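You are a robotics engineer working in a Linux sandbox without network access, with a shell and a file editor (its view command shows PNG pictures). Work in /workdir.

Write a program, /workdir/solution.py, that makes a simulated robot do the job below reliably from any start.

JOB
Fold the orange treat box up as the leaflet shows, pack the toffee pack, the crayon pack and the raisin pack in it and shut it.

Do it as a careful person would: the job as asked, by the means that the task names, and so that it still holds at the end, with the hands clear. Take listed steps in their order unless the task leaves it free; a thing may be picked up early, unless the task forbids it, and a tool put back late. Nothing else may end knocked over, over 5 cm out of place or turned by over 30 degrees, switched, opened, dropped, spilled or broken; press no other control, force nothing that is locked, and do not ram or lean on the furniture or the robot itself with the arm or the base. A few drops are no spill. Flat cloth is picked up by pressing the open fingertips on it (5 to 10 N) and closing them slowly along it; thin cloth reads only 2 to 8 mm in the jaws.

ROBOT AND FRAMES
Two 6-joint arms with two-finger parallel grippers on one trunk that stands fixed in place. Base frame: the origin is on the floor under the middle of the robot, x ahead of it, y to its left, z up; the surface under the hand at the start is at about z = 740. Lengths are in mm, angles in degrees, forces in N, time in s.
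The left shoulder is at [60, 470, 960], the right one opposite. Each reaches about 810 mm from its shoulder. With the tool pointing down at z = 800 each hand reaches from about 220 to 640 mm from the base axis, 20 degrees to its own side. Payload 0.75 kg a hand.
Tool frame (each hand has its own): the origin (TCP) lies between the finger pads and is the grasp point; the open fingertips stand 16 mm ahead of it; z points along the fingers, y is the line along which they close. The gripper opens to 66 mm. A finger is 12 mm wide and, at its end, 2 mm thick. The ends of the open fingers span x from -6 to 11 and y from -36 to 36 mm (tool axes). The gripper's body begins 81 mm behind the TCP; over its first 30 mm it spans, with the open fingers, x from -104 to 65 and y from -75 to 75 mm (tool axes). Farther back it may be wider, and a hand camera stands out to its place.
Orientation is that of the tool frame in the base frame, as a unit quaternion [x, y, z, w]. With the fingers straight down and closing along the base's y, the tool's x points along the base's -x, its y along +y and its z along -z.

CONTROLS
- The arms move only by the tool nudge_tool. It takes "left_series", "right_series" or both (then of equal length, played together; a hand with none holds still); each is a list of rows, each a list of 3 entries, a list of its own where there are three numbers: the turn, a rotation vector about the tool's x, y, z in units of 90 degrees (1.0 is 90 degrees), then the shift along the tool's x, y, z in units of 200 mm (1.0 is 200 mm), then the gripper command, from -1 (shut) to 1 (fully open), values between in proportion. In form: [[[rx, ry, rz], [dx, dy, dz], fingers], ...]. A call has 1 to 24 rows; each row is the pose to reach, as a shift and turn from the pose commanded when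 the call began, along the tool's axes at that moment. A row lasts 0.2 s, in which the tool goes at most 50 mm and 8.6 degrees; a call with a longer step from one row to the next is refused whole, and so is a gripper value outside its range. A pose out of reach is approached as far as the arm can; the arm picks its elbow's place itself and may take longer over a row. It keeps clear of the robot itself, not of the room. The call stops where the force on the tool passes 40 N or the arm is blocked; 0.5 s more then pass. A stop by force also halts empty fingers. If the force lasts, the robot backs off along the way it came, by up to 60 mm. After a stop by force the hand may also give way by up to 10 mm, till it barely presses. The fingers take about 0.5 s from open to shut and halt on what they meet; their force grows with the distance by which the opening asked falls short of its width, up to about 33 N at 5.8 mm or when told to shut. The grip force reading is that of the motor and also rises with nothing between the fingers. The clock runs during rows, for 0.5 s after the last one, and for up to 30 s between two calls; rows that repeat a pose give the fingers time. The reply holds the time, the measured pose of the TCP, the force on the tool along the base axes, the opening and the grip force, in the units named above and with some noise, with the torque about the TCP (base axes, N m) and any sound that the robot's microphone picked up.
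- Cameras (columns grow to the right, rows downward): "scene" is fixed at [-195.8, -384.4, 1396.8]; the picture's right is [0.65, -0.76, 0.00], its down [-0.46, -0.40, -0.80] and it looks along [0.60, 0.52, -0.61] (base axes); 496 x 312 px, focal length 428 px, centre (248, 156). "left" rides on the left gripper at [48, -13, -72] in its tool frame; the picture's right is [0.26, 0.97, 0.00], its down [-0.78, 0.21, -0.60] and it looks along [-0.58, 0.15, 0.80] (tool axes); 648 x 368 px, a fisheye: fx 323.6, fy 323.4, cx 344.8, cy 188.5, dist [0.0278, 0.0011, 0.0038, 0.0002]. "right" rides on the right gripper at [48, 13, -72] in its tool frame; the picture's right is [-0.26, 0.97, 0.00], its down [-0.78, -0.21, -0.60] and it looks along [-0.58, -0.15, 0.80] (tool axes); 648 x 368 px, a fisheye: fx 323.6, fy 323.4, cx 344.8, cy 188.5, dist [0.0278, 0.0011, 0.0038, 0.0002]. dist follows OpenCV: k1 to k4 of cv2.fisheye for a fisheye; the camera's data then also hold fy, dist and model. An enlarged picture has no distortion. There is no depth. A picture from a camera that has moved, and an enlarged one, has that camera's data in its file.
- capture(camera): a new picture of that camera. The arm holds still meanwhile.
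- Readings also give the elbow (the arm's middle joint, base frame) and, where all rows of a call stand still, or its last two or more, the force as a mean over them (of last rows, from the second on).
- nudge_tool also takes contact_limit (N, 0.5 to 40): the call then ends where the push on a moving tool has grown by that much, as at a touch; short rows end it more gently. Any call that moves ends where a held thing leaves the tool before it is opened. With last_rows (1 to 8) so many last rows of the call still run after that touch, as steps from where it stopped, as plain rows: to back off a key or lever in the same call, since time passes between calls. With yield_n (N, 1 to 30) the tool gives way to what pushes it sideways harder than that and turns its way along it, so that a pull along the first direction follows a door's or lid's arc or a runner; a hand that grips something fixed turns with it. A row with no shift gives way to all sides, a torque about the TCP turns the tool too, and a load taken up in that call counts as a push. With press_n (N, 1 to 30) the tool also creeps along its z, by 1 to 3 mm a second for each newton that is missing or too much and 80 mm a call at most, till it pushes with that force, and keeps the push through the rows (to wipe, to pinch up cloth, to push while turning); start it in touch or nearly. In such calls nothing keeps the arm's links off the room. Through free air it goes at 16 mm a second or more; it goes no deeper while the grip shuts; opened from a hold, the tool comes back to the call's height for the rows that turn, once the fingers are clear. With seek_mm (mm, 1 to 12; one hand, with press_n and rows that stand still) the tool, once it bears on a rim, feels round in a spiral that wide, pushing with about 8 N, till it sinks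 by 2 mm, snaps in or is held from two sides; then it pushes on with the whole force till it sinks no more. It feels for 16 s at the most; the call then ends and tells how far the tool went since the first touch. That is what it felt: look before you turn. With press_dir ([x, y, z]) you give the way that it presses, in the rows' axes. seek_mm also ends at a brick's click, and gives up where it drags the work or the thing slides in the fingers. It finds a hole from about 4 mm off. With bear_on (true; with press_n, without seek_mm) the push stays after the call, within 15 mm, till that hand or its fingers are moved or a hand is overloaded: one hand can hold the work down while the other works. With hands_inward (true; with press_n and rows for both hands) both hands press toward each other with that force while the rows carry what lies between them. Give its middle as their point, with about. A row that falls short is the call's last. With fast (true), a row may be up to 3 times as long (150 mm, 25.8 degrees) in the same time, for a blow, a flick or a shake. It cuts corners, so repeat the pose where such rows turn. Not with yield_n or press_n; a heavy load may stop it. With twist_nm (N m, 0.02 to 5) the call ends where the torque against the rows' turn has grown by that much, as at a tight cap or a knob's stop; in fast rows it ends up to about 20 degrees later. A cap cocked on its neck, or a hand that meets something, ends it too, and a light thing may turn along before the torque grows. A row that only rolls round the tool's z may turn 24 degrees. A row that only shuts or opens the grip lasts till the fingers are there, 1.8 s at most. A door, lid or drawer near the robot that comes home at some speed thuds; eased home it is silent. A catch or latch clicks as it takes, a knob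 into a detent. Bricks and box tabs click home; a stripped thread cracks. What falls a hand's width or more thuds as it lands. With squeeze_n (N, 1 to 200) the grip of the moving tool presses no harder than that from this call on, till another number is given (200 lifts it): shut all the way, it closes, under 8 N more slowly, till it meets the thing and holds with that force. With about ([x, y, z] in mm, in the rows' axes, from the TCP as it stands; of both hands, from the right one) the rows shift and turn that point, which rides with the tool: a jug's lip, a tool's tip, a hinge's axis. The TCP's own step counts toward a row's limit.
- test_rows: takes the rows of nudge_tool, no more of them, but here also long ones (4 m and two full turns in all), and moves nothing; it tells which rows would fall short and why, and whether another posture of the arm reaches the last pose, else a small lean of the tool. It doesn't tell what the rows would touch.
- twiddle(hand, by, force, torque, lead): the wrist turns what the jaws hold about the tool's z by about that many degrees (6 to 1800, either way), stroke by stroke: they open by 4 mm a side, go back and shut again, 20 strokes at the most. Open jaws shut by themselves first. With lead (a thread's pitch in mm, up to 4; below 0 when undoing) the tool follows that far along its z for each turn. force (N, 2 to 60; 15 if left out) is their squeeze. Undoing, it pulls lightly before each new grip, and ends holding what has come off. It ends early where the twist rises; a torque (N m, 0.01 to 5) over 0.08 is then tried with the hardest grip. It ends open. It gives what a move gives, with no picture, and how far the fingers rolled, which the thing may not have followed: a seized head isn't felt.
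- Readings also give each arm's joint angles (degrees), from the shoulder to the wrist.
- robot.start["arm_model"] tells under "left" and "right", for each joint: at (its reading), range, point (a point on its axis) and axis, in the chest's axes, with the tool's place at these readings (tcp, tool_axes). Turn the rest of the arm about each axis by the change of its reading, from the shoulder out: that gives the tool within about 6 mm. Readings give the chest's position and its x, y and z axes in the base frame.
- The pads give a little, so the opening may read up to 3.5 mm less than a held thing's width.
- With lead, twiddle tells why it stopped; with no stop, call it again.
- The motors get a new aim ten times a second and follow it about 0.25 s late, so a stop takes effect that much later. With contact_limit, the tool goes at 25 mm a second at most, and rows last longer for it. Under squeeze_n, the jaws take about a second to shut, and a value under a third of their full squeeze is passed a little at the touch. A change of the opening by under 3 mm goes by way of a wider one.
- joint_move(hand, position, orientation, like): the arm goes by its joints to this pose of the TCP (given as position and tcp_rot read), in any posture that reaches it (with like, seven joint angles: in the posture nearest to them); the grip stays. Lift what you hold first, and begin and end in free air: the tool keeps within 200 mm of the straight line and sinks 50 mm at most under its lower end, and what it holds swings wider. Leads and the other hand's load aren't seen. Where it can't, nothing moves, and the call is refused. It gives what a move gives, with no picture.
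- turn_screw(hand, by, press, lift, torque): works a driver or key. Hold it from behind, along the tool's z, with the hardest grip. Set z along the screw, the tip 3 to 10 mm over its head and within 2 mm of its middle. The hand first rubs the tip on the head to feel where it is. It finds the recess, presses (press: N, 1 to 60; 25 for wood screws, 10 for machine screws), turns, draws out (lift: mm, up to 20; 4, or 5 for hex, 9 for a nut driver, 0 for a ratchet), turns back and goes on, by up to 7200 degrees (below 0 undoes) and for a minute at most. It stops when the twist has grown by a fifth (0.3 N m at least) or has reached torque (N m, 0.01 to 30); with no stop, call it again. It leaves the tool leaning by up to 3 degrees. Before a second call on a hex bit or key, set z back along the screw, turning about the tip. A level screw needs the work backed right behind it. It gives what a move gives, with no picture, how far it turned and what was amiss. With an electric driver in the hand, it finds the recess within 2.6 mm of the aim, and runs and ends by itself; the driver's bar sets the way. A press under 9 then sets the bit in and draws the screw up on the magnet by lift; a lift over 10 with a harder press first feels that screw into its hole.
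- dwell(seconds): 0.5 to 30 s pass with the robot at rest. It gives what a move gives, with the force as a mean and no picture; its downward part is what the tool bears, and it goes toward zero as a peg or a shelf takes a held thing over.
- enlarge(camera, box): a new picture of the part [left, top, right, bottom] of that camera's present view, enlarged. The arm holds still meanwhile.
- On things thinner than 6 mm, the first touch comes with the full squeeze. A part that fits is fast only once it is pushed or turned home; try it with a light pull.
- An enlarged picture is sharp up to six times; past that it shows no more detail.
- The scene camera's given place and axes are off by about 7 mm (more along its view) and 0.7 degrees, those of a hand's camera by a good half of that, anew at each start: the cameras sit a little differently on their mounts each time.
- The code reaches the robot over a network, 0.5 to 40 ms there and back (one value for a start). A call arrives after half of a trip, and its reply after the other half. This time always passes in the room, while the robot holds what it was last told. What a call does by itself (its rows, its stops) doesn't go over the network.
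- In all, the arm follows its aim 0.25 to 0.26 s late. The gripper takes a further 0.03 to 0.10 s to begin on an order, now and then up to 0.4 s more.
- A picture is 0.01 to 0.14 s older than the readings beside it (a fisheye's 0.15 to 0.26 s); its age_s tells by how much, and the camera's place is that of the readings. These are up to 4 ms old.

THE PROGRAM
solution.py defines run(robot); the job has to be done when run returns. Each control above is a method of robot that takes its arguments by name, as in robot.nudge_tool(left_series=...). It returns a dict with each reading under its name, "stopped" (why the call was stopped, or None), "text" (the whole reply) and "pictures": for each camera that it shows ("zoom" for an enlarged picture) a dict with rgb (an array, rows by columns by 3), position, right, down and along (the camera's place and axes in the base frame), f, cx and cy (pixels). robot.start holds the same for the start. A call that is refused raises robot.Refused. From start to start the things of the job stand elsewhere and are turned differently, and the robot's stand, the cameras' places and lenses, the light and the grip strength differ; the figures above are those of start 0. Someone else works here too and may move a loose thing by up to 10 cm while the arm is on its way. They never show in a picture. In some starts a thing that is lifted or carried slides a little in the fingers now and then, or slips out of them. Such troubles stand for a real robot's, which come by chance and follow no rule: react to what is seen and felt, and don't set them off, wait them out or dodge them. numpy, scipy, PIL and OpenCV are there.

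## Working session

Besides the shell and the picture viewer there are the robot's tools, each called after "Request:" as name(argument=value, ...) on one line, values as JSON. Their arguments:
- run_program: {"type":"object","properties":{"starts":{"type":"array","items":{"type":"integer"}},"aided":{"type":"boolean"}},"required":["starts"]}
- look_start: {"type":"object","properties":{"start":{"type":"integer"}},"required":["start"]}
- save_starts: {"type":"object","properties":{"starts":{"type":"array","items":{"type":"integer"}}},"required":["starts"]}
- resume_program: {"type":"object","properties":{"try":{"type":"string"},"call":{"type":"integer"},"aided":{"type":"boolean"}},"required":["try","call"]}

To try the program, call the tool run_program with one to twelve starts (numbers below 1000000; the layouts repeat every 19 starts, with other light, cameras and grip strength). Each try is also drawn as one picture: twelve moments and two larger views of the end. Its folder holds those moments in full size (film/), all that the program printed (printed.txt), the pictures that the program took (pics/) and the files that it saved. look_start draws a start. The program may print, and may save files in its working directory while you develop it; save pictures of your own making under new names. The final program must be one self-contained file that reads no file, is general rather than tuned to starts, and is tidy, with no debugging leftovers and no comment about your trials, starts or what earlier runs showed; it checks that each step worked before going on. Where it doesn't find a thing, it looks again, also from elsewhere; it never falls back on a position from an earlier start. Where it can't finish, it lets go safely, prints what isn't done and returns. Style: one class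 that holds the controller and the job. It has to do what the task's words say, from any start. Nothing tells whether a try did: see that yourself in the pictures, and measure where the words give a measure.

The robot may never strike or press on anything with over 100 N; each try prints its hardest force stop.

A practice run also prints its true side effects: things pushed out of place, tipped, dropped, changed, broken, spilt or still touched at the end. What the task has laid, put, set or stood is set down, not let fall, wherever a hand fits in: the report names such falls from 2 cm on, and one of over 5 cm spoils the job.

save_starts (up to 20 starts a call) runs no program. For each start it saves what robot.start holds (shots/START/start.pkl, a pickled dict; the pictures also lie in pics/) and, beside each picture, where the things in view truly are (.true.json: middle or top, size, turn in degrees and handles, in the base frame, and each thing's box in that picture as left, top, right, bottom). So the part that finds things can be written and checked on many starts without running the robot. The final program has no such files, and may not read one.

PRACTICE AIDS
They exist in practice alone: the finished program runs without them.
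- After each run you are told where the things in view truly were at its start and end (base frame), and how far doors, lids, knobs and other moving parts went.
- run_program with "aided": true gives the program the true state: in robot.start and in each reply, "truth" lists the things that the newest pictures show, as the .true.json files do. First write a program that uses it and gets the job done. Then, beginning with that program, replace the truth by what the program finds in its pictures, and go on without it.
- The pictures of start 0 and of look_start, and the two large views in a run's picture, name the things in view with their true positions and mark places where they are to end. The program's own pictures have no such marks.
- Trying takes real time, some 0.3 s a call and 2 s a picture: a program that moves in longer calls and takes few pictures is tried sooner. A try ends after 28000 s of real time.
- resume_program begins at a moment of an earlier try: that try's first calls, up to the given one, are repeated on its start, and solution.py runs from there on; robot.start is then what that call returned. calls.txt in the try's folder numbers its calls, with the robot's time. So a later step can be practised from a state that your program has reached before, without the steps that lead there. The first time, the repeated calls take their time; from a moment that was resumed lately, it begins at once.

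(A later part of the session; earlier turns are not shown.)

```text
truly, at the end (base frame, mm): orange treat box middle [391.0, 73.0, 741.0], turned -87.0 degrees; toffee pack middle [390.0, 125.0, 752.0], turned -88.0 degrees; orange treat box inside top [395.0, 73.0, 743.0], turned -87.0 degrees; crayon pack middle [397.0, 72.0, 751.0], turned -82.0 degrees; raisin pack middle [396.0, 24.0, 752.0], turned -82.0 degrees; orange treat box left lid wing middle [397.0, 147.0, 824.0], turned to 84.3 degrees (shut 90.0, open 0.0); handle tip middle [359.0, 342.0, 746.0], turned 0.0 degrees; orange treat box left wall top middle [387.0, 153.0, 791.0], turned to 82.4 degrees (shut 90.0, open 0.0); orange treat box tuck flap middle [369.0, 71.0, 878.0], turned to 48.6 degrees (shut 90.0, open 0.0); orange treat box left front ear middle [355.0, 151.0, 767.0], turned to 89.4 degrees (shut 90.0, open 0.0); orange treat box left outer wall middle [387.0, 156.0, 766.0], turned to 89.4 degrees (shut 90.0, open 0.0); orange treat box left inner wall middle [387.0, 149.0, 768.0], turned to 96.7 degrees (shut 90.0, open 0.0); orange treat box left back ear middle [416.0, 154.0, 765.0], turned to 89.4 degrees (shut 90.0, open 0.0); tipped twine middle [470.0, 366.0, 742.0]; orange treat box right lid wing middle [404.0, 0.0, 824.0], turned to 84.9 degrees (shut 90.0, open 0.0); orange treat box lid middle [416.0, 74.0, 833.0], turned to 33.3 degrees (shut 90.0, open 0.0)
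truly, parts that move: orange treat box right inner wall turns from 90 (shut) to 0 (open) degrees: 0 at the start, 0 to 111.2 on the way, 97.5 at the end; orange treat box right wall top turns from 90 (shut) to 0 (open) degrees: -0 at the start, -0 to 94.9 on the way, 81.6 at the end; orange treat box right front ear turns from 90 (shut) to 0 (open) degrees: -0 at the start, -29 to 160.5 on the way, 89.4 at the end; orange treat box front wall turns from 90 (shut) to 0 (open) degrees: 0 at the start, 0 to 146.4 on the way, 83.2 at the end; orange treat box right outer wall turns from 90 (shut) to 0 (open) degrees: -0 at the start, -0.2 to 91.4 on the way, 89.4 at the end; orange treat box left front ear turns from 90 (shut) to 0 (open) degrees: -0 at the start, -38.5 to 146.4 on the way, 89.4 at the end; orange treat box left outer wall turns from 90 (shut) to 0 (open) degrees: -0 at the start, -0.1 to 90.4 on the way, 89.4 at the end; orange treat box right back ear turns from 90 (shut) to 0 (open) degrees: 0 at the start, -24.6 to 162.5 on the way, 89.4 at the end
Setback while shutting the lid: a move was cut short: out of reach.
Setback while shutting the lid: a move was cut short: out of reach.
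Not done: shutting the lid.

start 7: the program ran to its end; ended at 1194 s after 648 calls; force stops 0; side effects: none; picture: runs/091_start7/film.png
truly, at the start (base frame, mm): orange treat box middle [365.0, 108.0, 741.0], turned -109.0 degrees; toffee pack middle [254.0, -112.0, 749.0], turned -90.0 degrees; orange treat box inside top [369.0, 107.0, 743.0], turned -109.0 degrees; crayon pack middle [421.0, -116.0, 748.0], turned -88.0 degrees; raisin pack middle [532.0, -90.0, 749.0], turned -81.0 degrees; orange treat box right inner wall middle [313.0, -46.0, 741.0], turned to 0.0 degrees (shut 90.0, open 0.0); orange treat box right wall top middle [322.0, -20.0, 741.0], turned to -0.0 degrees (shut 90.0, open 0.0); orange treat box right outer wall middle [331.0, 6.0, 741.0], turned to -0.0 degrees (shut 90.0, open 0.0); orange treat box right back ear middle [403.0, -12.0, 741.0], turned to 0.0 degrees (shut 90.0, open 0.0); orange treat box front wall middle [294.0, 133.0, 741.0], turned to 0.0 degrees (shut 90.0, open 0.0); orange treat box right front ear middle [262.0, 36.0, 741.0], turned to -0.0 degrees (shut 90.0, open 0.0); orange treat box left front ear middle [328.0, 229.0, 741.0], turned to -0.0 degrees (shut 90.0, open 0.0); orange treat box right lid wing middle [480.0, -25.0, 741.0], turned to 0.0 degrees (shut 90.0, open 0.0); orange treat box left outer wall middle [400.0, 210.0, 741.0], turned to -0.0 degrees (shut 90.0, open 0.0); orange treat box left wall top middle [409.0, 237.0, 741.0], turned to -0.0 degrees (shut 90.0, open 0.0); orange treat box back wall middle [438.0, 84.0, 741.0], turned to -0.0 degrees (shut 90.0, open 0.0)
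truly, at the end (base frame, mm): orange treat box inside top [392.0, 72.0, 743.0], turned -91.0 degrees; orange treat box left wall top middle [390.0, 152.0, 791.0], turned to 83.0 degrees (shut 90.0, open 0.0); handle tip middle [309.0, 392.0, 746.0], turned 0.0 degrees; orange treat box left front ear middle [357.0, 152.0, 767.0], turned to 89.5 degrees (shut 90.0, open 0.0); orange treat box left outer wall middle [390.0, 155.0, 766.0], turned to 89.4 degrees (shut 90.0, open 0.0); orange treat box left inner wall middle [390.0, 148.0, 768.0], turned to 96.1 degrees (shut 90.0, open 0.0); orange treat box left lid wing middle [390.0, 144.0, 771.0], turned to 88.7 degrees (shut 90.0, open 0.0); handle tip middle [309.0, 440.0, 746.0], turned 0.0 degrees; orange treat box right wall top middle [387.0, -9.0, 791.0], turned to 81.9 degrees (shut 90.0, open 0.0); mug middle [597.0, -330.0, 927.0], turned -160.0 degrees; orange treat box lid middle [388.0, 72.0, 788.0], turned to 91.1 degrees (shut 90.0, open 0.0); orange treat box right front ear middle [354.0, -8.0, 767.0], turned to 89.4 degrees (shut 90.0, open 0.0); orange treat box right outer wall middle [386.0, -12.0, 766.0], turned to 89.5 degrees (shut 90.0, open 0.0); eyelet bucket middle [360.0, 565.0, 812.0], turned 147.0 degrees; orange treat box right inner wall middle [387.0, -5.0, 768.0], turned to 97.2 degrees (shut 90.0, open 0.0); orange treat box right lid wing middle [387.0, -1.0, 771.0], turned to 88.7 degrees (shut 90.0, open 0.0)
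truly, parts that move: orange treat box right inner wall turns from 90 (shut) to 0 (open) degrees: 0 at the start, 0 to 111.4 on the way, 97.2 at the end; orange treat box right wall top turns from 90 (shut) to 0 (open) degrees: -0 at the start, -0 to 96.6 on the way, 81.9 at the end; orange treat box right outer wall turns from 90 (shut) to 0 (open) degrees: -0 at the start, -0.2 to 90.8 on the way, 89.5 at the end; orange treat box right back ear turns from 90 (shut) to 0 (open) degrees: 0 at the start, -26.5 to 161.3 on the way, 89.4 at the end; orange treat box front wall turns from 90 (shut) to 0 (open) degrees: 0 at the start, -0.1 to 146.3 on the way, 82.9 at the end; orange treat box right front ear turns from 90 (shut) to 0 (open) degrees: -0 at the start, -28 to 160.1 on the way, 89.4 at the end; orange treat box left front ear turns from 90 (shut) to 0 (open) degrees: -0 at the start, -37.2 to 158.9 on the way, 89.5 at the end; orange treat box right lid wing turns from 90 (shut) to 0 (open) degrees: 0 at the start, -0.7 to 147.9 on the way, 88.7 at the end
Setback while packing: the toffee pack is not in the fingers.
Setback while shutting the lid: the lid has sprung open.
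The box is folded, packed and shut.

start 27: the program ran to its end; ended at 1035 s after 538 calls; force stops 0; side effects: none; picture: runs/091_start27/film.png
truly, at the start (base frame, mm): orange treat box middle [352.0, 73.0, 741.0], turned -120.0 degrees; toffee pack middle [312.0, -162.0, 749.0], turned -100.0 degrees; orange treat box inside top [355.0, 71.0, 743.0], turned -120.0 degrees; crayon pack middle [414.0, -150.0, 748.0], turned -97.0 degrees; raisin pack middle [518.0, -164.0, 749.0], turned -94.0 degrees; orange treat box left outer wall middle [405.0, 167.0, 741.0], turned to -0.0 degrees (shut 90.0, open 0.0); orange treat box left wall top middle [419.0, 191.0, 741.0], turned to -0.0 degrees (shut 90.0, open 0.0); orange treat box left back ear middle [467.0, 125.0, 741.0], turned to 0.0 degrees (shut 90.0, open 0.0); orange treat box left front ear middle [338.0, 199.0, 741.0], turned to -0.0 degrees (shut 90.0, open 0.0); orange treat box left inner wall middle [433.0, 214.0, 741.0], turned to 0.0 degrees (shut 90.0, open 0.0); orange treat box back wall middle [418.0, 35.0, 741.0], turned to -0.0 degrees (shut 90.0, open 0.0); orange treat box front wall middle [286.0, 111.0, 741.0], turned to 0.0 degrees (shut 90.0, open 0.0); orange treat box left lid wing middle [528.0, 75.0, 741.0], turned to 0.0 degrees (shut 90.0, open 0.0); orange treat box lid middle [482.0, -2.0, 741.0], turned to -0.0 degrees (shut 90.0, open 0.0); mug middle [597.0, -330.0, 927.0], turned -160.0 degrees; orange treat box right lid wing middle [439.0, -80.0, 741.0], turned to 0.0 degrees (shut 90.0, open 0.0)
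truly, at the end (base frame, mm): orange treat box inside top [386.0, 75.0, 743.0], turned -88.0 degrees; orange treat box left wall top middle [379.0, 155.0, 791.0], turned to 83.1 degrees (shut 90.0, open 0.0); orange treat box left front ear middle [347.0, 153.0, 767.0], turned to 89.4 degrees (shut 90.0, open 0.0); orange treat box left outer wall middle [379.0, 158.0, 766.0], turned to 89.4 degrees (shut 90.0, open 0.0); orange treat box left inner wall middle [379.0, 151.0, 768.0], turned to 96.0 degrees (shut 90.0, open 0.0); orange treat box left lid wing middle [379.0, 147.0, 771.0], turned to 88.7 degrees (shut 90.0, open 0.0); mug middle [597.0, -330.0, 927.0], turned -160.0 degrees; orange treat box right wall top middle [385.0, -6.0, 791.0], turned to 82.5 degrees (shut 90.0, open 0.0); orange treat box lid middle [382.0, 75.0, 788.0], turned to 91.1 degrees (shut 90.0, open 0.0); ball of twine middle [573.0, 308.0, 776.0], turned -68.0 degrees; orange treat box right front ear middle [352.0, -7.0, 767.0], turned to 89.4 degrees (shut 90.0, open 0.0); orange treat box right outer wall middle [385.0, -9.0, 766.0], turned to 89.4 degrees (shut 90.0, open 0.0); orange treat box right inner wall middle [385.0, -2.0, 768.0], turned to 96.6 degrees (shut 90.0, open 0.0); orange treat box front wall middle [327.0, 73.0, 765.0], turned to 82.9 degrees (shut 90.0, open 0.0); orange treat box tuck flap middle [333.0, 73.0, 765.0], turned to 88.2 degrees (shut 90.0, open 0.0); orange treat box right lid wing middle [385.0, 2.0, 771.0], turned to 88.7 degrees (shut 90.0, open 0.0)
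truly, parts that move: orange treat box left outer wall turns from 90 (shut) to 0 (open) degrees: -0 at the start, -0.1 to 90.3 on the way, 89.4 at the end; orange treat box left wall top turns from 90 (shut) to 0 (open) degrees: -0 at the start, -0.6 to 97.3 on the way, 83.1 at the end; orange treat box left back ear turns from 90 (shut) to 0 (open) degrees: 0 at the start, -39.3 to 155.9 on the way, 89.4 at the end; orange treat box left front ear turns from 90 (shut) to 0 (open) degrees: -0 at the start, -36.9 to 158.2 on the way, 89.4 at the end; orange treat box left inner wall turns from 90 (shut) to 0 (open) degrees: 0 at the start, 0 to 111.7 on the way, 96 at the end; orange treat box back wall turns from 90 (shut) to 0 (open) degrees: -0 at the start, -0.1 to 92.6 on the way, 91.6 at the end; orange treat box front wall turns from 90 (shut) to 0 (open) degrees: 0 at the start, 0 to 146.4 on the way, 82.9 at the end; orange treat box left lid wing turns from 90 (shut) to 0 (open) degrees: 0 at the start, 0 to 145.3 on the way, 88.7 at the end
Setback while shutting the lid: the lid has sprung open.
The box is folded, packed and shut.

start 12: the program ran to its end; ended at 1027 s after 552 calls; force stops 0; side effects: none; picture: runs/091_start12/film.png
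truly, at the start (base frame, mm): orange treat box middle [370.0, 160.0, 741.0], turned -121.0 degrees; toffee pack middle [265.0, -41.0, 749.0], turned -109.0 degrees; orange treat box inside top [374.0, 158.0, 743.0], turned -121.0 degrees; crayon pack middle [376.0, -33.0, 748.0], turned -120.0 degrees; raisin pack middle [449.0, -144.0, 749.0], turned -105.0 degrees; orange treat box left wall top middle [440.0, 276.0, 741.0], turned to -0.0 degrees (shut 90.0, open 0.0); orange treat box left outer wall middle [426.0, 252.0, 741.0], turned to -0.0 degrees (shut 90.0, open 0.0); orange treat box left inner wall middle [454.0, 299.0, 741.0], turned to 0.0 degrees (shut 90.0, open 0.0); orange treat box left front ear middle [359.0, 286.0, 741.0], turned to -0.0 degrees (shut 90.0, open 0.0); ball of twine middle [572.0, 298.0, 776.0], turned -93.0 degrees; orange treat box left back ear middle [487.0, 209.0, 741.0], turned to 0.0 degrees (shut 90.0, open 0.0); mug middle [597.0, -330.0, 927.0], turned -160.0 degrees; tipped twine middle [420.0, 416.0, 742.0]; orange treat box right lid wing middle [454.0, 5.0, 741.0], turned to 0.0 degrees (shut 90.0, open 0.0); handle tip middle [309.0, 392.0, 746.0], turned 0.0 degrees; orange treat box front wall middle [305.0, 199.0, 741.0], turned to 0.0 degrees (shut 90.0, open 0.0)
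truly, at the end (base frame, mm): orange treat box middle [383.0, 79.0, 741.0], turned -90.0 degrees; orange treat box inside top [387.0, 79.0, 743.0], turned -90.0 degrees; orange treat box left wall top middle [383.0, 159.0, 791.0], turned to 83.4 degrees (shut 90.0, open 0.0); orange treat box left front ear middle [350.0, 159.0, 767.0], turned to 89.6 degrees (shut 90.0, open 0.0); orange treat box left outer wall middle [383.0, 162.0, 766.0], turned to 89.4 degrees (shut 90.0, open 0.0); tipped twine middle [420.0, 416.0, 742.0]; orange treat box left inner wall middle [383.0, 155.0, 768.0], turned to 95.7 degrees (shut 90.0, open 0.0); orange treat box left lid wing middle [383.0, 151.0, 771.0], turned to 88.7 degrees (shut 90.0, open 0.0); mug middle [597.0, -330.0, 927.0], turned -160.0 degrees; orange treat box right wall top middle [383.0, -2.0, 791.0], turned to 83.2 degrees (shut 90.0, open 0.0); eyelet bucket middle [360.0, 565.0, 812.0], turned 147.0 degrees; ball of twine middle [572.0, 298.0, 776.0], turned -93.0 degrees; orange treat box right front ear middle [351.0, -1.0, 767.0], turned to 89.5 degrees (shut 90.0, open 0.0); orange treat box right outer wall middle [383.0, -5.0, 766.0], turned to 89.4 degrees (shut 90.0, open 0.0); orange treat box lid middle [383.0, 79.0, 788.0], turned to 91.1 degrees (shut 90.0, open 0.0); orange treat box right inner wall middle [383.0, 2.0, 768.0], turned to 95.9 degrees (shut 90.0, open 0.0)
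truly, parts that move: orange treat box left wall top turns from 90 (shut) to 0 (open) degrees: -0 at the start, -0.6 to 97.8 on the way, 83.4 at the end; orange treat box left outer wall turns from 90 (shut) to 0 (open) degrees: -0 at the start, -0.1 to 90 on the way, 89.4 at the end; orange treat box left inner wall turns from 90 (shut) to 0 (open) degrees: 0 at the start, 0 to 110.6 on the way, 95.7 at the end; orange treat box left front ear turns from 90 (shut) to 0 (open) degrees: -0 at the start, -37.1 to 155.6 on the way, 89.6 at the end; orange treat box left back ear turns from 90 (shut) to 0 (open) degrees: 0 at the start, -39.6 to 157.4 on the way, 89.4 at the end; orange treat box right lid wing turns from 90 (shut) to 0 (open) degrees: 0 at the start, 0 to 146.1 on the way, 88.7 at the end; orange treat box front wall turns from 90 (shut) to 0 (open) degrees: 0 at the start, 0 to 146.3 on the way, 82.8 at the end; orange treat box back wall turns from 90 (shut) to 0 (open) degrees: -0 at the start, -0.1 to 92.6 on the way, 91.6 at the end
The box is folded, packed and shut.

start 33: the program ran to its end; ended at 999 s after 538 calls; force stops 0; side effects: none; picture: runs/091_start33/film.png
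truly, at the start (base frame, mm): orange treat box middle [356.0, 96.0, 741.0], turned -110.0 degrees; toffee pack middle [309.0, -141.0, 749.0], turned -112.0 degrees; orange treat box inside top [360.0, 95.0, 743.0], turned -110.0 degrees; crayon pack middle [405.0, -117.0, 748.0], turned -81.0 degrees; raisin pack middle [536.0, -151.0, 749.0], turned -73.0 degrees; orange treat box front wall middle [285.0, 122.0, 741.0], turned to 0.0 degrees (shut 90.0, open 0.0); orange treat box left outer wall middle [393.0, 198.0, 741.0], turned to -0.0 degrees (shut 90.0, open 0.0); orange treat box left front ear middle [321.0, 218.0, 741.0], turned to -0.0 degrees (shut 90.0, open 0.0); orange treat box back wall middle [428.0, 70.0, 741.0], turned to -0.0 degrees (shut 90.0, open 0.0); orange treat box left wall top middle [402.0, 224.0, 741.0], turned to -0.0 degrees (shut 90.0, open 0.0); orange treat box right front ear middle [251.0, 26.0, 741.0], turned to -0.0 degrees (shut 90.0, open 0.0); orange treat box right outer wall middle [320.0, -5.0, 741.0], turned to -0.0 degrees (shut 90.0, open 0.0); orange treat box left back ear middle [461.0, 167.0, 741.0], turned to 0.0 degrees (shut 90.0, open 0.0); orange treat box left inner wall middle [412.0, 250.0, 741.0], turned to 0.0 degrees (shut 90.0, open 0.0); orange treat box right wall top middle [310.0, -31.0, 741.0], turned to -0.0 degrees (shut 90.0, open 0.0); orange treat box right back ear middle [392.0, -25.0, 741.0], turned to 0.0 degrees (shut 90.0, open 0.0)
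truly, at the end (base frame, mm): orange treat box middle [376.0, 71.0, 741.0], turned -96.0 degrees; toffee pack middle [382.0, 111.0, 752.0], turned -93.0 degrees; orange treat box inside top [380.0, 70.0, 743.0], turned -96.0 degrees; crayon pack middle [379.0, 57.0, 751.0], turned -87.0 degrees; raisin pack middle [379.0, 28.0, 761.0], turned -87.0 degrees; orange treat box left lid wing middle [392.0, 143.0, 826.0], turned to 84.9 degrees (shut 90.0, open 0.0); handle tip middle [309.0, 392.0, 746.0], turned 0.0 degrees; orange treat box left wall top middle [384.0, 151.0, 791.0], turned to 88.1 degrees (shut 90.0, open 0.0); orange treat box tuck flap middle [355.0, 73.0, 880.0], turned to 48.1 degrees (shut 90.0, open 0.0); orange treat box left front ear middle [352.0, 154.0, 767.0], turned to 89.4 degrees (shut 90.0, open 0.0); handle tip middle [309.0, 440.0, 746.0], turned 0.0 degrees; tipped twine middle [420.0, 416.0, 742.0]; orange treat box left outer wall middle [384.0, 154.0, 766.0], turned to 89.4 degrees (shut 90.0, open 0.0); orange treat box left inner wall middle [384.0, 147.0, 767.0], turned to 91.1 degrees (shut 90.0, open 0.0); orange treat box right lid wing middle [377.0, -4.0, 826.0], turned to 84.3 degrees (shut 90.0, open 0.0); orange treat box right wall top middle [367.0, -9.0, 791.0], turned to 83.2 degrees (shut 90.0, open 0.0)
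truly, parts that move: orange treat box front wall turns from 90 (shut) to 0 (open) degrees: 0 at the start, 0 to 146.3 on the way, 83.5 at the end; orange treat box left outer wall turns from 90 (shut) to 0 (open) degrees: -0 at the start, -1.1 to 90.5 on the way, 89.4 at the end; orange treat box left front ear turns from 90 (shut) to 0 (open) degrees: -0 at the start, -38.4 to 151.6 on the way, 89.4 at the end; orange treat box back wall turns from 90 (shut) to 0 (open) degrees: -0 at the start, -0 to 92.6 on the way, 91.6 at the end; orange treat box left wall top turns from 90 (shut) to 0 (open) degrees: -0 at the start, -0.5 to 97.1 on the way, 88.1 at the end; orange treat box right front ear turns from 90 (shut) to 0 (open) degrees: -0 at the start, -28.4 to 155.1 on the way, 89.4 at the end; orange treat box right outer wall turns from 90 (shut) to 0 (open) degrees: -0 at the start, -2.4 to 92.7 on the way, 89.4 at the end; orange treat box left back ear turns from 90 (shut) to 0 (open) degrees: 0 at the start, -39 to 159.2 on the way, 89.4 at the end
Setback while shutting the lid: a move was cut short: stopped in row 6 (left hand): the arm was blocked (hand on something outside); the commanded pose is now the measured one.
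Setback while shutting the lid: a move was cut short: stopped in row 5 (left hand): the arm was blocked (hand on something outside); the commanded pose is now the measured one.
Not done: shutting the lid.

start 34: the program ran to its end; ended at 406 s after 199 calls; force stops 0; side effects: none; picture: runs/091_start34/film.png
truly, at the start (base frame, mm): orange treat box middle [362.0, 140.0, 741.0], turned -58.0 degrees; toffee pack middle [264.0, -43.0, 749.0], turned -58.0 degrees; orange treat box inside top [366.0, 142.0, 743.0], turned -58.0 degrees; crayon pack middle [347.0, -158.0, 748.0], turned -88.0 degrees; raisin pack middle [516.0, -125.0, 749.0], turned -96.0 degrees; orange treat box left back ear middle [371.0, 266.0, 741.0], turned to 0.0 degrees (shut 90.0, open 0.0); orange treat box left outer wall middle [305.0, 231.0, 741.0], turned to -0.0 degrees (shut 90.0, open 0.0); orange treat box back wall middle [427.0, 181.0, 741.0], turned to -0.0 degrees (shut 90.0, open 0.0); orange treat box left wall top middle [290.0, 255.0, 741.0], turned to -0.0 degrees (shut 90.0, open 0.0); orange treat box left inner wall middle [275.0, 278.0, 741.0], turned to 0.0 degrees (shut 90.0, open 0.0); orange treat box left lid wing middle [443.0, 296.0, 741.0], turned to 0.0 degrees (shut 90.0, open 0.0); orange treat box left front ear middle [245.0, 187.0, 741.0], turned to -0.0 degrees (shut 90.0, open 0.0); orange treat box lid middle [489.0, 220.0, 741.0], turned to -0.0 degrees (shut 90.0, open 0.0); orange treat box front wall middle [298.0, 100.0, 741.0], turned to 0.0 degrees (shut 90.0, open 0.0); orange treat box right inner wall middle [449.0, 2.0, 741.0], turned to 0.0 degrees (shut 90.0, open 0.0); orange treat box right front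 ear middle [353.0, 14.0, 741.0], turned to -0.0 degrees (shut 90.0, open 0.0)
truly, at the end (base frame, mm): orange treat box middle [357.0, 102.0, 742.0], turned -88.0 degrees; toffee pack middle [438.0, -154.0, 749.0], turned -90.0 degrees; orange treat box inside top [361.0, 102.0, 743.0], turned -88.0 degrees; crayon pack middle [347.0, -158.0, 748.0], turned -88.0 degrees; raisin pack middle [516.0, -125.0, 749.0], turned -96.0 degrees; orange treat box left lid wing middle [431.0, 194.0, 838.0], turned to 0.1 degrees (shut 90.0, open 0.0); orange treat box left inner wall middle [351.0, 265.0, 742.0], turned to 0.2 degrees (shut 90.0, open 0.0); orange treat box left front ear middle [299.0, 202.0, 764.0], turned to 2.5 degrees (shut 90.0, open 0.0); orange treat box left wall top middle [352.0, 238.0, 742.0], turned to -0.2 degrees (shut 90.0, open 0.0); orange treat box left back ear middle [390.0, 184.0, 770.0], turned to 87.4 degrees (shut 90.0, open 0.0); handle tip middle [309.0, 392.0, 746.0], turned 0.0 degrees; orange treat box tuck flap middle [451.0, 105.0, 906.0], turned to -0.0 degrees (shut 90.0, open 0.0); orange treat box left outer wall middle [353.0, 210.0, 742.0], turned to 0.6 degrees (shut 90.0, open 0.0); orange treat box lid middle [433.0, 105.0, 837.0], turned to 0.3 degrees (shut 90.0, open 0.0); handle tip middle [309.0, 440.0, 746.0], turned 0.0 degrees; tipped twine middle [420.0, 416.0, 742.0]
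truly, parts that move: orange treat box left back ear turns from 90 (shut) to 0 (open) degrees: 0 at the start, -39.5 to 160.9 on the way, 87.4 at the end; orange treat box left outer wall turns from 90 (shut) to 0 (open) degrees: -0 at the start, -0.1 to 0.7 on the way, 0.6 at the end; orange treat box back wall turns from 90 (shut) to 0 (open) degrees: -0 at the start, -0 to 83.7 on the way, 75.3 at the end; orange treat box left wall top turns from 90 (shut) to 0 (open) degrees: -0 at the start, -0.7 to -0 on the way, -0.2 at the end; orange treat box left inner wall turns from 90 (shut) to 0 (open) degrees: 0 at the start, 0 to 0.8 on the way, 0.2 at the end; orange treat box left lid wing turns from 90 (shut) to 0 (open) degrees: 0 at the start, 0 to 0.1 on the way, 0.1 at the end; orange treat box left front ear turns from 90 (shut) to 0 (open) degrees: -0 at the start, -36.4 to 48.9 on the way, 2.5 at the end; orange treat box lid turns from 90 (shut) to 0 (open) degrees: -0 at the start, -0 to 0.4 on the way, 0.3 at the end
Setback while folding in the ears: a move was cut short: out of reach.
Setback while folding in the ears: a move was cut short: out of reach.
Not done: folding in the ears, folding the side walls, packing, folding the wings, folding the tuck flap, shutting the lid.

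start 35: the program ran to its end; ended at 1037 s after 552 calls; force stops 0; side effects: none; picture: runs/091_start35/film.png
truly, at the start (base frame, mm): orange treat box middle [438.0, 126.0, 741.0], turned -74.0 degrees; toffee pack middle [367.0, -118.0, 749.0], turned -93.0 degrees; orange treat box inside top [441.0, 127.0, 743.0], turned -74.0 degrees; crayon pack middle [462.0, -114.0, 748.0], turned -107.0 degrees; raisin pack middle [552.0, -127.0, 749.0], turned -109.0 degrees; orange treat box left front ear middle [337.0, 202.0, 741.0], turned to -0.0 degrees (shut 90.0, open 0.0); orange treat box right front ear middle [395.0, 7.0, 741.0], turned to -0.0 degrees (shut 90.0, open 0.0); orange treat box front wall middle [365.0, 104.0, 741.0], turned to 0.0 degrees (shut 90.0, open 0.0); orange treat box left outer wall middle [407.0, 229.0, 741.0], turned to -0.0 degrees (shut 90.0, open 0.0); orange treat box right inner wall middle [484.0, -31.0, 741.0], turned to 0.0 degrees (shut 90.0, open 0.0); orange treat box left wall top middle [399.0, 256.0, 741.0], turned to -0.0 degrees (shut 90.0, open 0.0); orange treat box right wall top middle [476.0, -5.0, 741.0], turned to -0.0 degrees (shut 90.0, open 0.0); orange treat box left inner wall middle [392.0, 282.0, 741.0], turned to 0.0 degrees (shut 90.0, open 0.0); orange treat box right outer wall middle [468.0, 22.0, 741.0], turned to -0.0 degrees (shut 90.0, open 0.0); orange treat box left back ear middle [480.0, 245.0, 741.0], turned to 0.0 degrees (shut 90.0, open 0.0); orange treat box back wall middle [511.0, 147.0, 741.0], turned to -0.0 degrees (shut 90.0, open 0.0)
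truly, at the end (base frame, mm): orange treat box middle [379.0, 73.0, 741.0], turned -93.0 degrees; orange treat box inside top [383.0, 73.0, 743.0], turned -93.0 degrees; handle tip middle [359.0, 392.0, 746.0], turned 0.0 degrees; orange treat box left wall top middle [383.0, 153.0, 791.0], turned to 80.2 degrees (shut 90.0, open 0.0); orange treat box left front ear middle [351.0, 155.0, 767.0], turned to 89.6 degrees (shut 90.0, open 0.0); orange treat box left outer wall middle [384.0, 156.0, 766.0], turned to 89.5 degrees (shut 90.0, open 0.0); orange treat box left inner wall middle [383.0, 149.0, 768.0], turned to 98.9 degrees (shut 90.0, open 0.0); orange treat box left lid wing middle [383.0, 145.0, 771.0], turned to 88.7 degrees (shut 90.0, open 0.0); tipped twine middle [470.0, 416.0, 742.0]; orange treat box right wall top middle [374.0, -7.0, 791.0], turned to 82.0 degrees (shut 90.0, open 0.0); orange treat box right outer wall middle [374.0, -10.0, 766.0], turned to 89.5 degrees (shut 90.0, open 0.0); orange treat box lid middle [379.0, 73.0, 788.0], turned to 91.1 degrees (shut 90.0, open 0.0); orange treat box right front ear middle [342.0, -5.0, 767.0], turned to 89.8 degrees (shut 90.0, open 0.0); orange treat box right inner wall middle [374.0, -3.0, 768.0], turned to 97.1 degrees (shut 90.0, open 0.0); orange treat box right lid wing middle [374.0, 1.0, 771.0], turned to 88.7 degrees (shut 90.0, open 0.0); orange treat box front wall middle [324.0, 76.0, 765.0], turned to 82.5 degrees (shut 90.0, open 0.0)
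truly, parts that move: orange treat box left front ear turns from 90 (shut) to 0 (open) degrees: -0 at the start, -36.9 to 154.2 on the way, 89.6 at the end; orange treat box right front ear turns from 90 (shut) to 0 (open) degrees: -0 at the start, -27.9 to 157.3 on the way, 89.8 at the end; orange treat box front wall turns from 90 (shut) to 0 (open) degrees: 0 at the start, -0.2 to 146.3 on the way, 82.5 at the end; orange treat box left outer wall turns from 90 (shut) to 0 (open) degrees: -0 at the start, -0.1 to 90 on the way, 89.5 at the end; orange treat box right inner wall turns from 90 (shut) to 0 (open) degrees: 0 at the start, 0 to 110.8 on the way, 97.1 at the end; orange treat box left wall top turns from 90 (shut) to 0 (open) degrees: -0 at the start, -0.6 to 96.7 on the way, 80.2 at the end; orange treat box right wall top turns from 90 (shut) to 0 (open) degrees: -0 at the start, -0 to 96.7 on the way, 82 at the end; orange treat box left inner wall turns from 90 (shut) to 0 (open) degrees: 0 at the start, 0 to 111.4 on the way, 98.9 at the end
The box is folded, packed and shut.
```

```bash
cd /workdir; cp -r src src_091; for s in 34 24 33; do echo "=== $s"; grep -E 'MARK|Setback|!' runs/091_start$s/out.txt | grep -v click | cut -c1-260 | sed -E 's/ wall [0-9]+ .*//' | tail -8; done
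```

```text
=== 34
MARK calibrate call 0 t 0.0
MARK lay_out call 34 t 70.2
MARK raise_walls call 77 t 135.8
MARK fold_ears call 146 t 293.6
   ! 162 left hand out of reach, approached as far as the arm can: row 2 (row 2: the arm would meet the robot's body; short by 8.0 mm and 0.0 degrees)
Setback while folding in the ears: a move was cut short: out of reach.
   ! 194 left hand out of reach, approached as far as the arm can: row 1 (row 1: the arm would meet the robot's body; short by 5.0 mm and 0.0 degrees)
Setback while folding in the ears: a move was cut short: out of reach.
=== 24
MARK fill call 301 t 601.7
MARK fold_wings call 365 t 697.0
MARK fold_tuck call 433 t 820.9
MARK shut call 455 t 870.6
   ! 474 right hand out of reach, approached as far as the arm can: row 1 (row 1: the arm would meet the other arm; short by 9.0 mm and 1.0 degrees)
Setback while shutting the lid: a move was cut short: out of reach.
   ! 499 right hand out of reach, approached as far as the arm can: row 1 (row 1: the arm would meet the other arm; short by 4.0 mm and 0.0 degrees)
Setback while shutting the lid: a move was cut short: out of reach.
=== 33
MARK fill call 324 t 628.0
MARK fold_wings call 388 t 719.9
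MARK fold_tuck call 471 t 868.4
MARK shut call 493 t 917.6
   ! 511 stopped in row 6 (left hand): the arm was blocked (hand on something outside); the commanded pose is now the measured one
Setback while shutting the lid: a move was cut short: stopped in row 6 (left hand): the arm was blocked (hand on something outside); the commanded pose is now the measured one.
   ! 534 right hand out of reach, approached as far as the arm can: row 5 (row 5: the arm would meet the other arm; short by 7.0 mm and 0.0 degrees) | stopped in row 5 (left hand): the arm was blocked (hand on
Setback while shutting the lid: a move was cut short: stopped in row 5 (left hand): the arm was blocked (hand on something outside); the commanded pose is now the measured one.
```

```bash
cd /workdir && wc -l src/*.py && cat src/a_head.py src/b_box.py
```

```text
  185 src/a_head.py
   64 src/b_box.py
  272 src/c_see.py
  145 src/d_poses.py
  271 src/m_ctrl.py
  107 src/n_look.py
  651 src/p_job.py
    4 src/z_run.py
 1699 total
"""Folds the roll-end treat box, packs three small packs into it and shuts it."""
import re
from contextlib import suppress
from functools import lru_cache
from itertools import product
from types import SimpleNamespace

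import cv2
import numpy as np
from scipy import ndimage
from scipy.optimize import least_squares
from scipy.spatial.distance import cdist
from scipy.spatial.transform import Rotation

HANDS = ("left", "right")
SIDE = {"left": 1, "right": -1}
OTHER = {"left": "right", "right": "left"}
TABLE = 740.0
TIP = np.array([3.5, 0.0, 16.0])
FULL = 66.0
JOINTS = [0, 1, 3, 4, 5, 6]
JOINT_LOW = np.radians([-170, -100, 10, -172, -100, -173])
JOINT_HIGH = np.radians([170, 68, 174, 172, 122, 173])
# How far each joint trails its command after turning backward (row 0) and forward (row 1).
JOINT_LAG = np.radians([[0.16, 1.4, 0.6, 0.1, 0.25, 0.15], [-0.15, -0.6, -0.35, -0.25, -0.25, -0.1]])
LAG_SPREAD = np.radians([0.2, 0.7, 0.5, 0.4, 0.3, 0.2])
JOINT_STIFFNESS = np.array([40.0, 230.0, 190.0, 9.0, 33.0, 9.0])
SOFT_JOINTS = np.array([1.0, 0.0, 0.0, 1.0, 1.0, 1.0])
# The hand behind its fingers, as (lowest corner, highest corner) in tool axes.
HAND_BLOCKS = np.array([
    [[-20, -75, -100], [22, 75, -73]], [[-40, -25, -135], [12, 25, -98]], [[-113, -22, -138], [-38, 22, -92]],
    [[20, -24, -92], [63, 24, -68]], [[-42, -42, -225], [42, 42, -135]]], float)
# An open finger near its end, as two cross sections (z, x from, x to, y from, y to) in tool axes.
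FINGER = np.array([[16, -1.7, 8.2, 33, 35.2], [-4, -10.1, 11.7, 35.5, 45.4]])
X, Y, UP = np.eye(3)


class Setback(Exception):
    """A step of the job did not work out."""


def unit(v):
    v = np.asarray(v, float)
    return v / np.linalg.norm(v, axis=-1, keepdims=True)


def rot(v):
    """Rotation matrix of a rotation vector in radians."""
    angle = np.sqrt(v[0] ** 2 + v[1] ** 2 + v[2] ** 2)
    if angle < 1e-12:
        return np.eye(3)
    x, y, z = np.asarray(v) / angle
    k = np.array([[0, -z, y], [z, 0, -x], [-y, x, 0]])
    return np.eye(3) + np.sin(angle) * k + (1 - np.cos(angle)) * k @ k


def rotvec(matrix):
    return Rotation.from_matrix(matrix).as_rotvec()


def turn(axis, degrees):
    return rot(unit(axis) * np.radians(degrees))


def heading(degrees):
    return np.array([np.cos(np.radians(degrees)), np.sin(np.radians(degrees)), 0.0])


def attitude(facing, lean=0.0, toward=0.0):
    """Tool axes: fingers down, hand camera facing that way, then fingers leant toward a heading."""
    down = np.diag([-1.0, 1.0, -1.0])
    return turn(heading(toward - 90), lean) @ turn(UP, facing) @ down


def make_arm(start, hand):
    model, chest = start["arm_model"][hand], np.array(start["chest position"])
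    rest = np.radians(model["at"])[JOINTS]
    picture, tool = start["pictures"][hand], Rotation.from_quat(start[hand + "_tcp_rot"]).as_matrix()
    lens_axes = tool.T @ np.array([picture["right"], picture["down"], picture["along"]]).T
    return SimpleNamespace(
        rest=rest, points=np.array(model["point"])[JOINTS] + chest, axes=unit(np.array(model["axis"])[JOINTS]),
        tcp=np.array(model["tcp"]) + chest, frame=Rotation.from_matrix(np.array(model["tool_axes"]).T).as_matrix(),
        lens=tool.T @ (np.array(picture["position"]) - start[hand + "_position"]),
        lens_axes=Rotation.from_matrix(lens_axes).as_matrix(),
        offset=np.zeros(6), mount=np.zeros(6), lag=JOINT_LAG.copy(),
        sent=rest.copy(), goal=rest.copy(), read=rest.copy(), width=FULL, push=np.zeros(3),
        lead=np.zeros(6), extra=np.zeros(6))


def forward(arm, q):
    """Pose of the TCP at joint angles q, with the joints' points and axes."""
    frame, shift, points, axes = np.eye(3), np.zeros(3), [], []
    for axis, point, angle in zip(arm.axes, arm.points, q - arm.rest):
        points.append(frame @ point + shift)
        axes.append(frame @ axis)
        step = rot(axis * angle)
        shift = shift + frame @ (point - step @ point)
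        frame = frame @ step
    return frame @ arm.tcp + shift, frame @ arm.frame, np.array(points), np.array(axes)


def inverse(arm, place, frame, q):
    """Joint angles near q for a pose of the TCP, or None."""
    q = q.copy()
    for _ in range(40):
        p, r, points, axes = forward(arm, q)
        miss = np.r_[place - p, rotvec(frame @ r.T)]
        if np.abs(miss[:3]).max() < 0.01 and np.abs(miss[3:]).max() < 1e-4:
            return q
        step = np.linalg.lstsq(np.vstack([np.cross(axes, p - points).T, axes.T]), miss, rcond=None)[0]
        q += step * min(1.0, 0.3 / np.abs(step).max())
    return None


def camera_pose(arm, q, mount):
    """Place and axes of a hand's camera at true joint angles q, with its mount off by (mm, degrees)."""
    place, frame = forward(arm, q)[:2]
    return place + frame @ (arm.lens + mount[:3]), frame @ rot(np.radians(mount[3:])) @ arm.lens_axes


def deflection(arm, q, force):
    """How far the joints must be commanded beyond q for the fingertips to push with a force."""
    place, frame, points, axes = forward(arm, q + arm.offset)
    return np.cross(axes, place + frame @ TIP - points) @ force / 1000 / JOINT_STIFFNESS


def hand_blocks(width):
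    """The hand with its fingers at an opening, as blocks in tool axes."""
    slices = [(-5, 11, 0, 7, 4, 16), (-11, 14, 1, 13, -12, 4), (-18, 18, 2, 19, -28, -12), (-27, 28, 4, 27, -73, -28)]
    fingers = [[[x0, min(ys), z0], [x1, max(ys), z1]] for x0, x1, y0, y1, z0, z1 in slices for side in (-1, 1)
               for ys in [(side * (width / 2 + y0), side * (width / 2 + y1))]]
    return np.r_[HAND_BLOCKS, fingers]


def block_points(blocks, spacing=14.0):
    """Points along the edges of blocks."""
    points = []
    for low, high in blocks:
        grid = np.stack(np.meshgrid(*(np.linspace(a, b, 2 + int((b - a) / spacing)) for a, b in zip(low, high))), -1)
        points.append(grid[((grid == low) | (grid == high)).sum(-1) >= 2])
    return np.concatenate(points)


@lru_cache(maxsize=None)
def hand_hull(width):
    blocks = hand_blocks(width)
    return blocks, block_points(blocks)


def gap_to_blocks(points, blocks):
    beyond = np.maximum(blocks[:, 0] - points[:, None], points[:, None] - blocks[:, 1])
    return (np.linalg.norm(beyond.clip(0), axis=-1) + beyond.max(-1).clip(None, 0)).min()


def arm_shape(arm, q, width):
    """The hand's pose and blocks, points on them (true and as read) and on the forearm, at joint readings q."""
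    place, frame, joints, _ = forward(arm, q + arm.offset)
    read_place, read_frame = forward(arm, q)[:2]
    blocks, points = hand_hull(int(round(width)))
    return SimpleNamespace(place=place, frame=frame, blocks=blocks, points=points @ frame.T + place,
                           read_points=points @ read_frame.T + read_place,
                           forearm=joints[4] + np.linspace(0, 1, 12)[:, None] * (joints[2] - joints[4]))


def gap_to_hand(shape, points):
    return gap_to_blocks((points - shape.place) @ shape.frame, shape.blocks)


def arm_gap(one, other):
    """The least distance between two hands and forearms."""
    return min(min(gap_to_hand(a, b.points), gap_to_hand(a, b.forearm) - 35) for a, b in ((one, other), (other, one)))


def room_left(shape, edge):
    """How far a hand keeps from the robot's platform, the things along the table's far and left sides, and the
    cabinet beyond its right edge."""
    def outside(points):
        x, y, z = points.T
        corners = ((x - 160, z - 830), (440 - y, z - 885), (0.9 * (600 - x) + 0.4 * (z - TABLE),),
                   (438 - x, y - edge + 20, z - 880), (530 - x, y - edge + 45, z - 980))
        ball = np.linalg.norm(np.clip((570 - x, 295 - y, z - 776), 0, None), axis=0).min() - 37
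        return min(ball, *(np.max(beyond, 0).min() for beyond in corners))
    platform = np.maximum(shape.read_points[:, 0] - 165, shape.read_points[:, 2] - 835).min()
    return min(outside(shape.points), outside(shape.forearm) - 35, platform)



# The box's own frame: origin under the middle of its floor, x toward the lid, y to the left, z up.
CARD = 3.0
# Each pack's size, and its colour as weights of a pixel's warmth and redness.
PACKS = {
    "crayon": SimpleNamespace(size=(30, 70, 17), tint=(-4.5, 0.0), warm=-1),
    "toffee": SimpleNamespace(size=(36, 62, 18), tint=(6.0, -11.0), warm=1),
    "raisin": SimpleNamespace(size=(34, 50, 18), tint=(-5.2, 7.5), warm=1)}


def both_sides(half):
    return half + [(x, -y) for x, y in half[::-1]]


def box_panels():
    """Each panel of the flat blank: its parent, a point of its crease, the way out from there, its outline."""
    panels = {
        "floor": (None, (0, 0), (1, 0), both_sides([(-51.5, 83.2), (51.5, 83.2)])),
        "front": ("floor", (-51.5, 0), (-1, 0),
                  both_sides([(-89.5, 0.5), (-91, 5.5), (-95, 9.3), (-100, 10.7), (-100, 81.7), (-51.5, 81.7)])),
        "back": ("floor", (51.5, 0), (1, 0), both_sides([(51.5, 81.7), (100.5, 81.7)])),
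        "lid": ("back", (100.5, 0), (1, 0), both_sides([(100.5, 73), (200.6, 73)])),
        "tuck": ("lid", (200.6, 0), (1, 0),
                 both_sides([(200.6, 68.2), (221, 68.2), (229, 67.5), (236, 63), (241, 56), (242.7, 46)]))}
    ear = [(98.5, 80), (96.5, 104), (81, 128.3), (57.5, 128.3), (54, 124.5), (54, 80)]
    for side, sign in zip(HANDS, (1, -1)):
        for name, parent, crease, outline in (
                ("back ear", "back", 80, ear), ("front ear", "front", 80, [(-x, y) for x, y in ear]),
                ("outer", "floor", 83.2, [(-52.7, 83.2), (-52.7, 132.2), (52.7, 132.2), (52.7, 83.2)]),
                ("top", side + " outer", 132.2, [(-52.7, 132.2), (-52.7, 134), (-48.7, 134), (-48.7, 139),
                                                 (48.7, 139), (48.7, 134), (52.7, 134), (52.7, 132.2)]),
                ("inner", side + " top", 139, [(-48.7, 139), (-45.8, 187.5), (-9.7, 187.5), (-8, 190.5),
                                               (8, 190.5), (9.7, 187.5), (45.8, 187.5), (48.7, 139)]),
                ("wing", "lid", 72, [(102.5, 72), (104, 79), (109, 86), (118, 95), (130, 104), (145, 112.6),
                                     (179, 112.6), (194, 73.5), (194, 72)])):
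            panels[side + " " + name] = (parent, (0, sign * crease), (0, sign), [(x, sign * y) for x, y in outline])
    return {name: SimpleNamespace(parent=parent, crease=np.r_[crease, CARD / 2], axis=np.cross(np.r_[out, 0.0], UP),
                                  outline=np.array(outline, float))
            for name, (parent, crease, out, outline) in panels.items()}


PANELS = box_panels()
HINGES = [name for name in PANELS if name != "floor"]
ENDS = {"back": 1, "front": -1}
TRAY = {"back": 84, "front": 84, **{name: 90 for name in HINGES if name.endswith(("ear", "outer", "top", "inner"))}}


def folded(angles):
    """For each panel, the turn and the shift that take points of the flat blank to where these folds put them."""
    places = {None: (np.eye(3), np.zeros(3))}
    for name, panel in PANELS.items():
        frame, shift = places[panel.parent]
        step = rot(panel.axis * np.radians(angles.get(name, 0.0)))
        places[name] = frame @ step, shift + frame @ (panel.crease - step @ panel.crease)
    return places


def on_panel(angles, name, point):
    """Where a point of the flat blank is, on a panel folded by these angles."""
    frame, shift = folded(angles)[name]
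    return frame @ np.asarray(point, float) + shift
```

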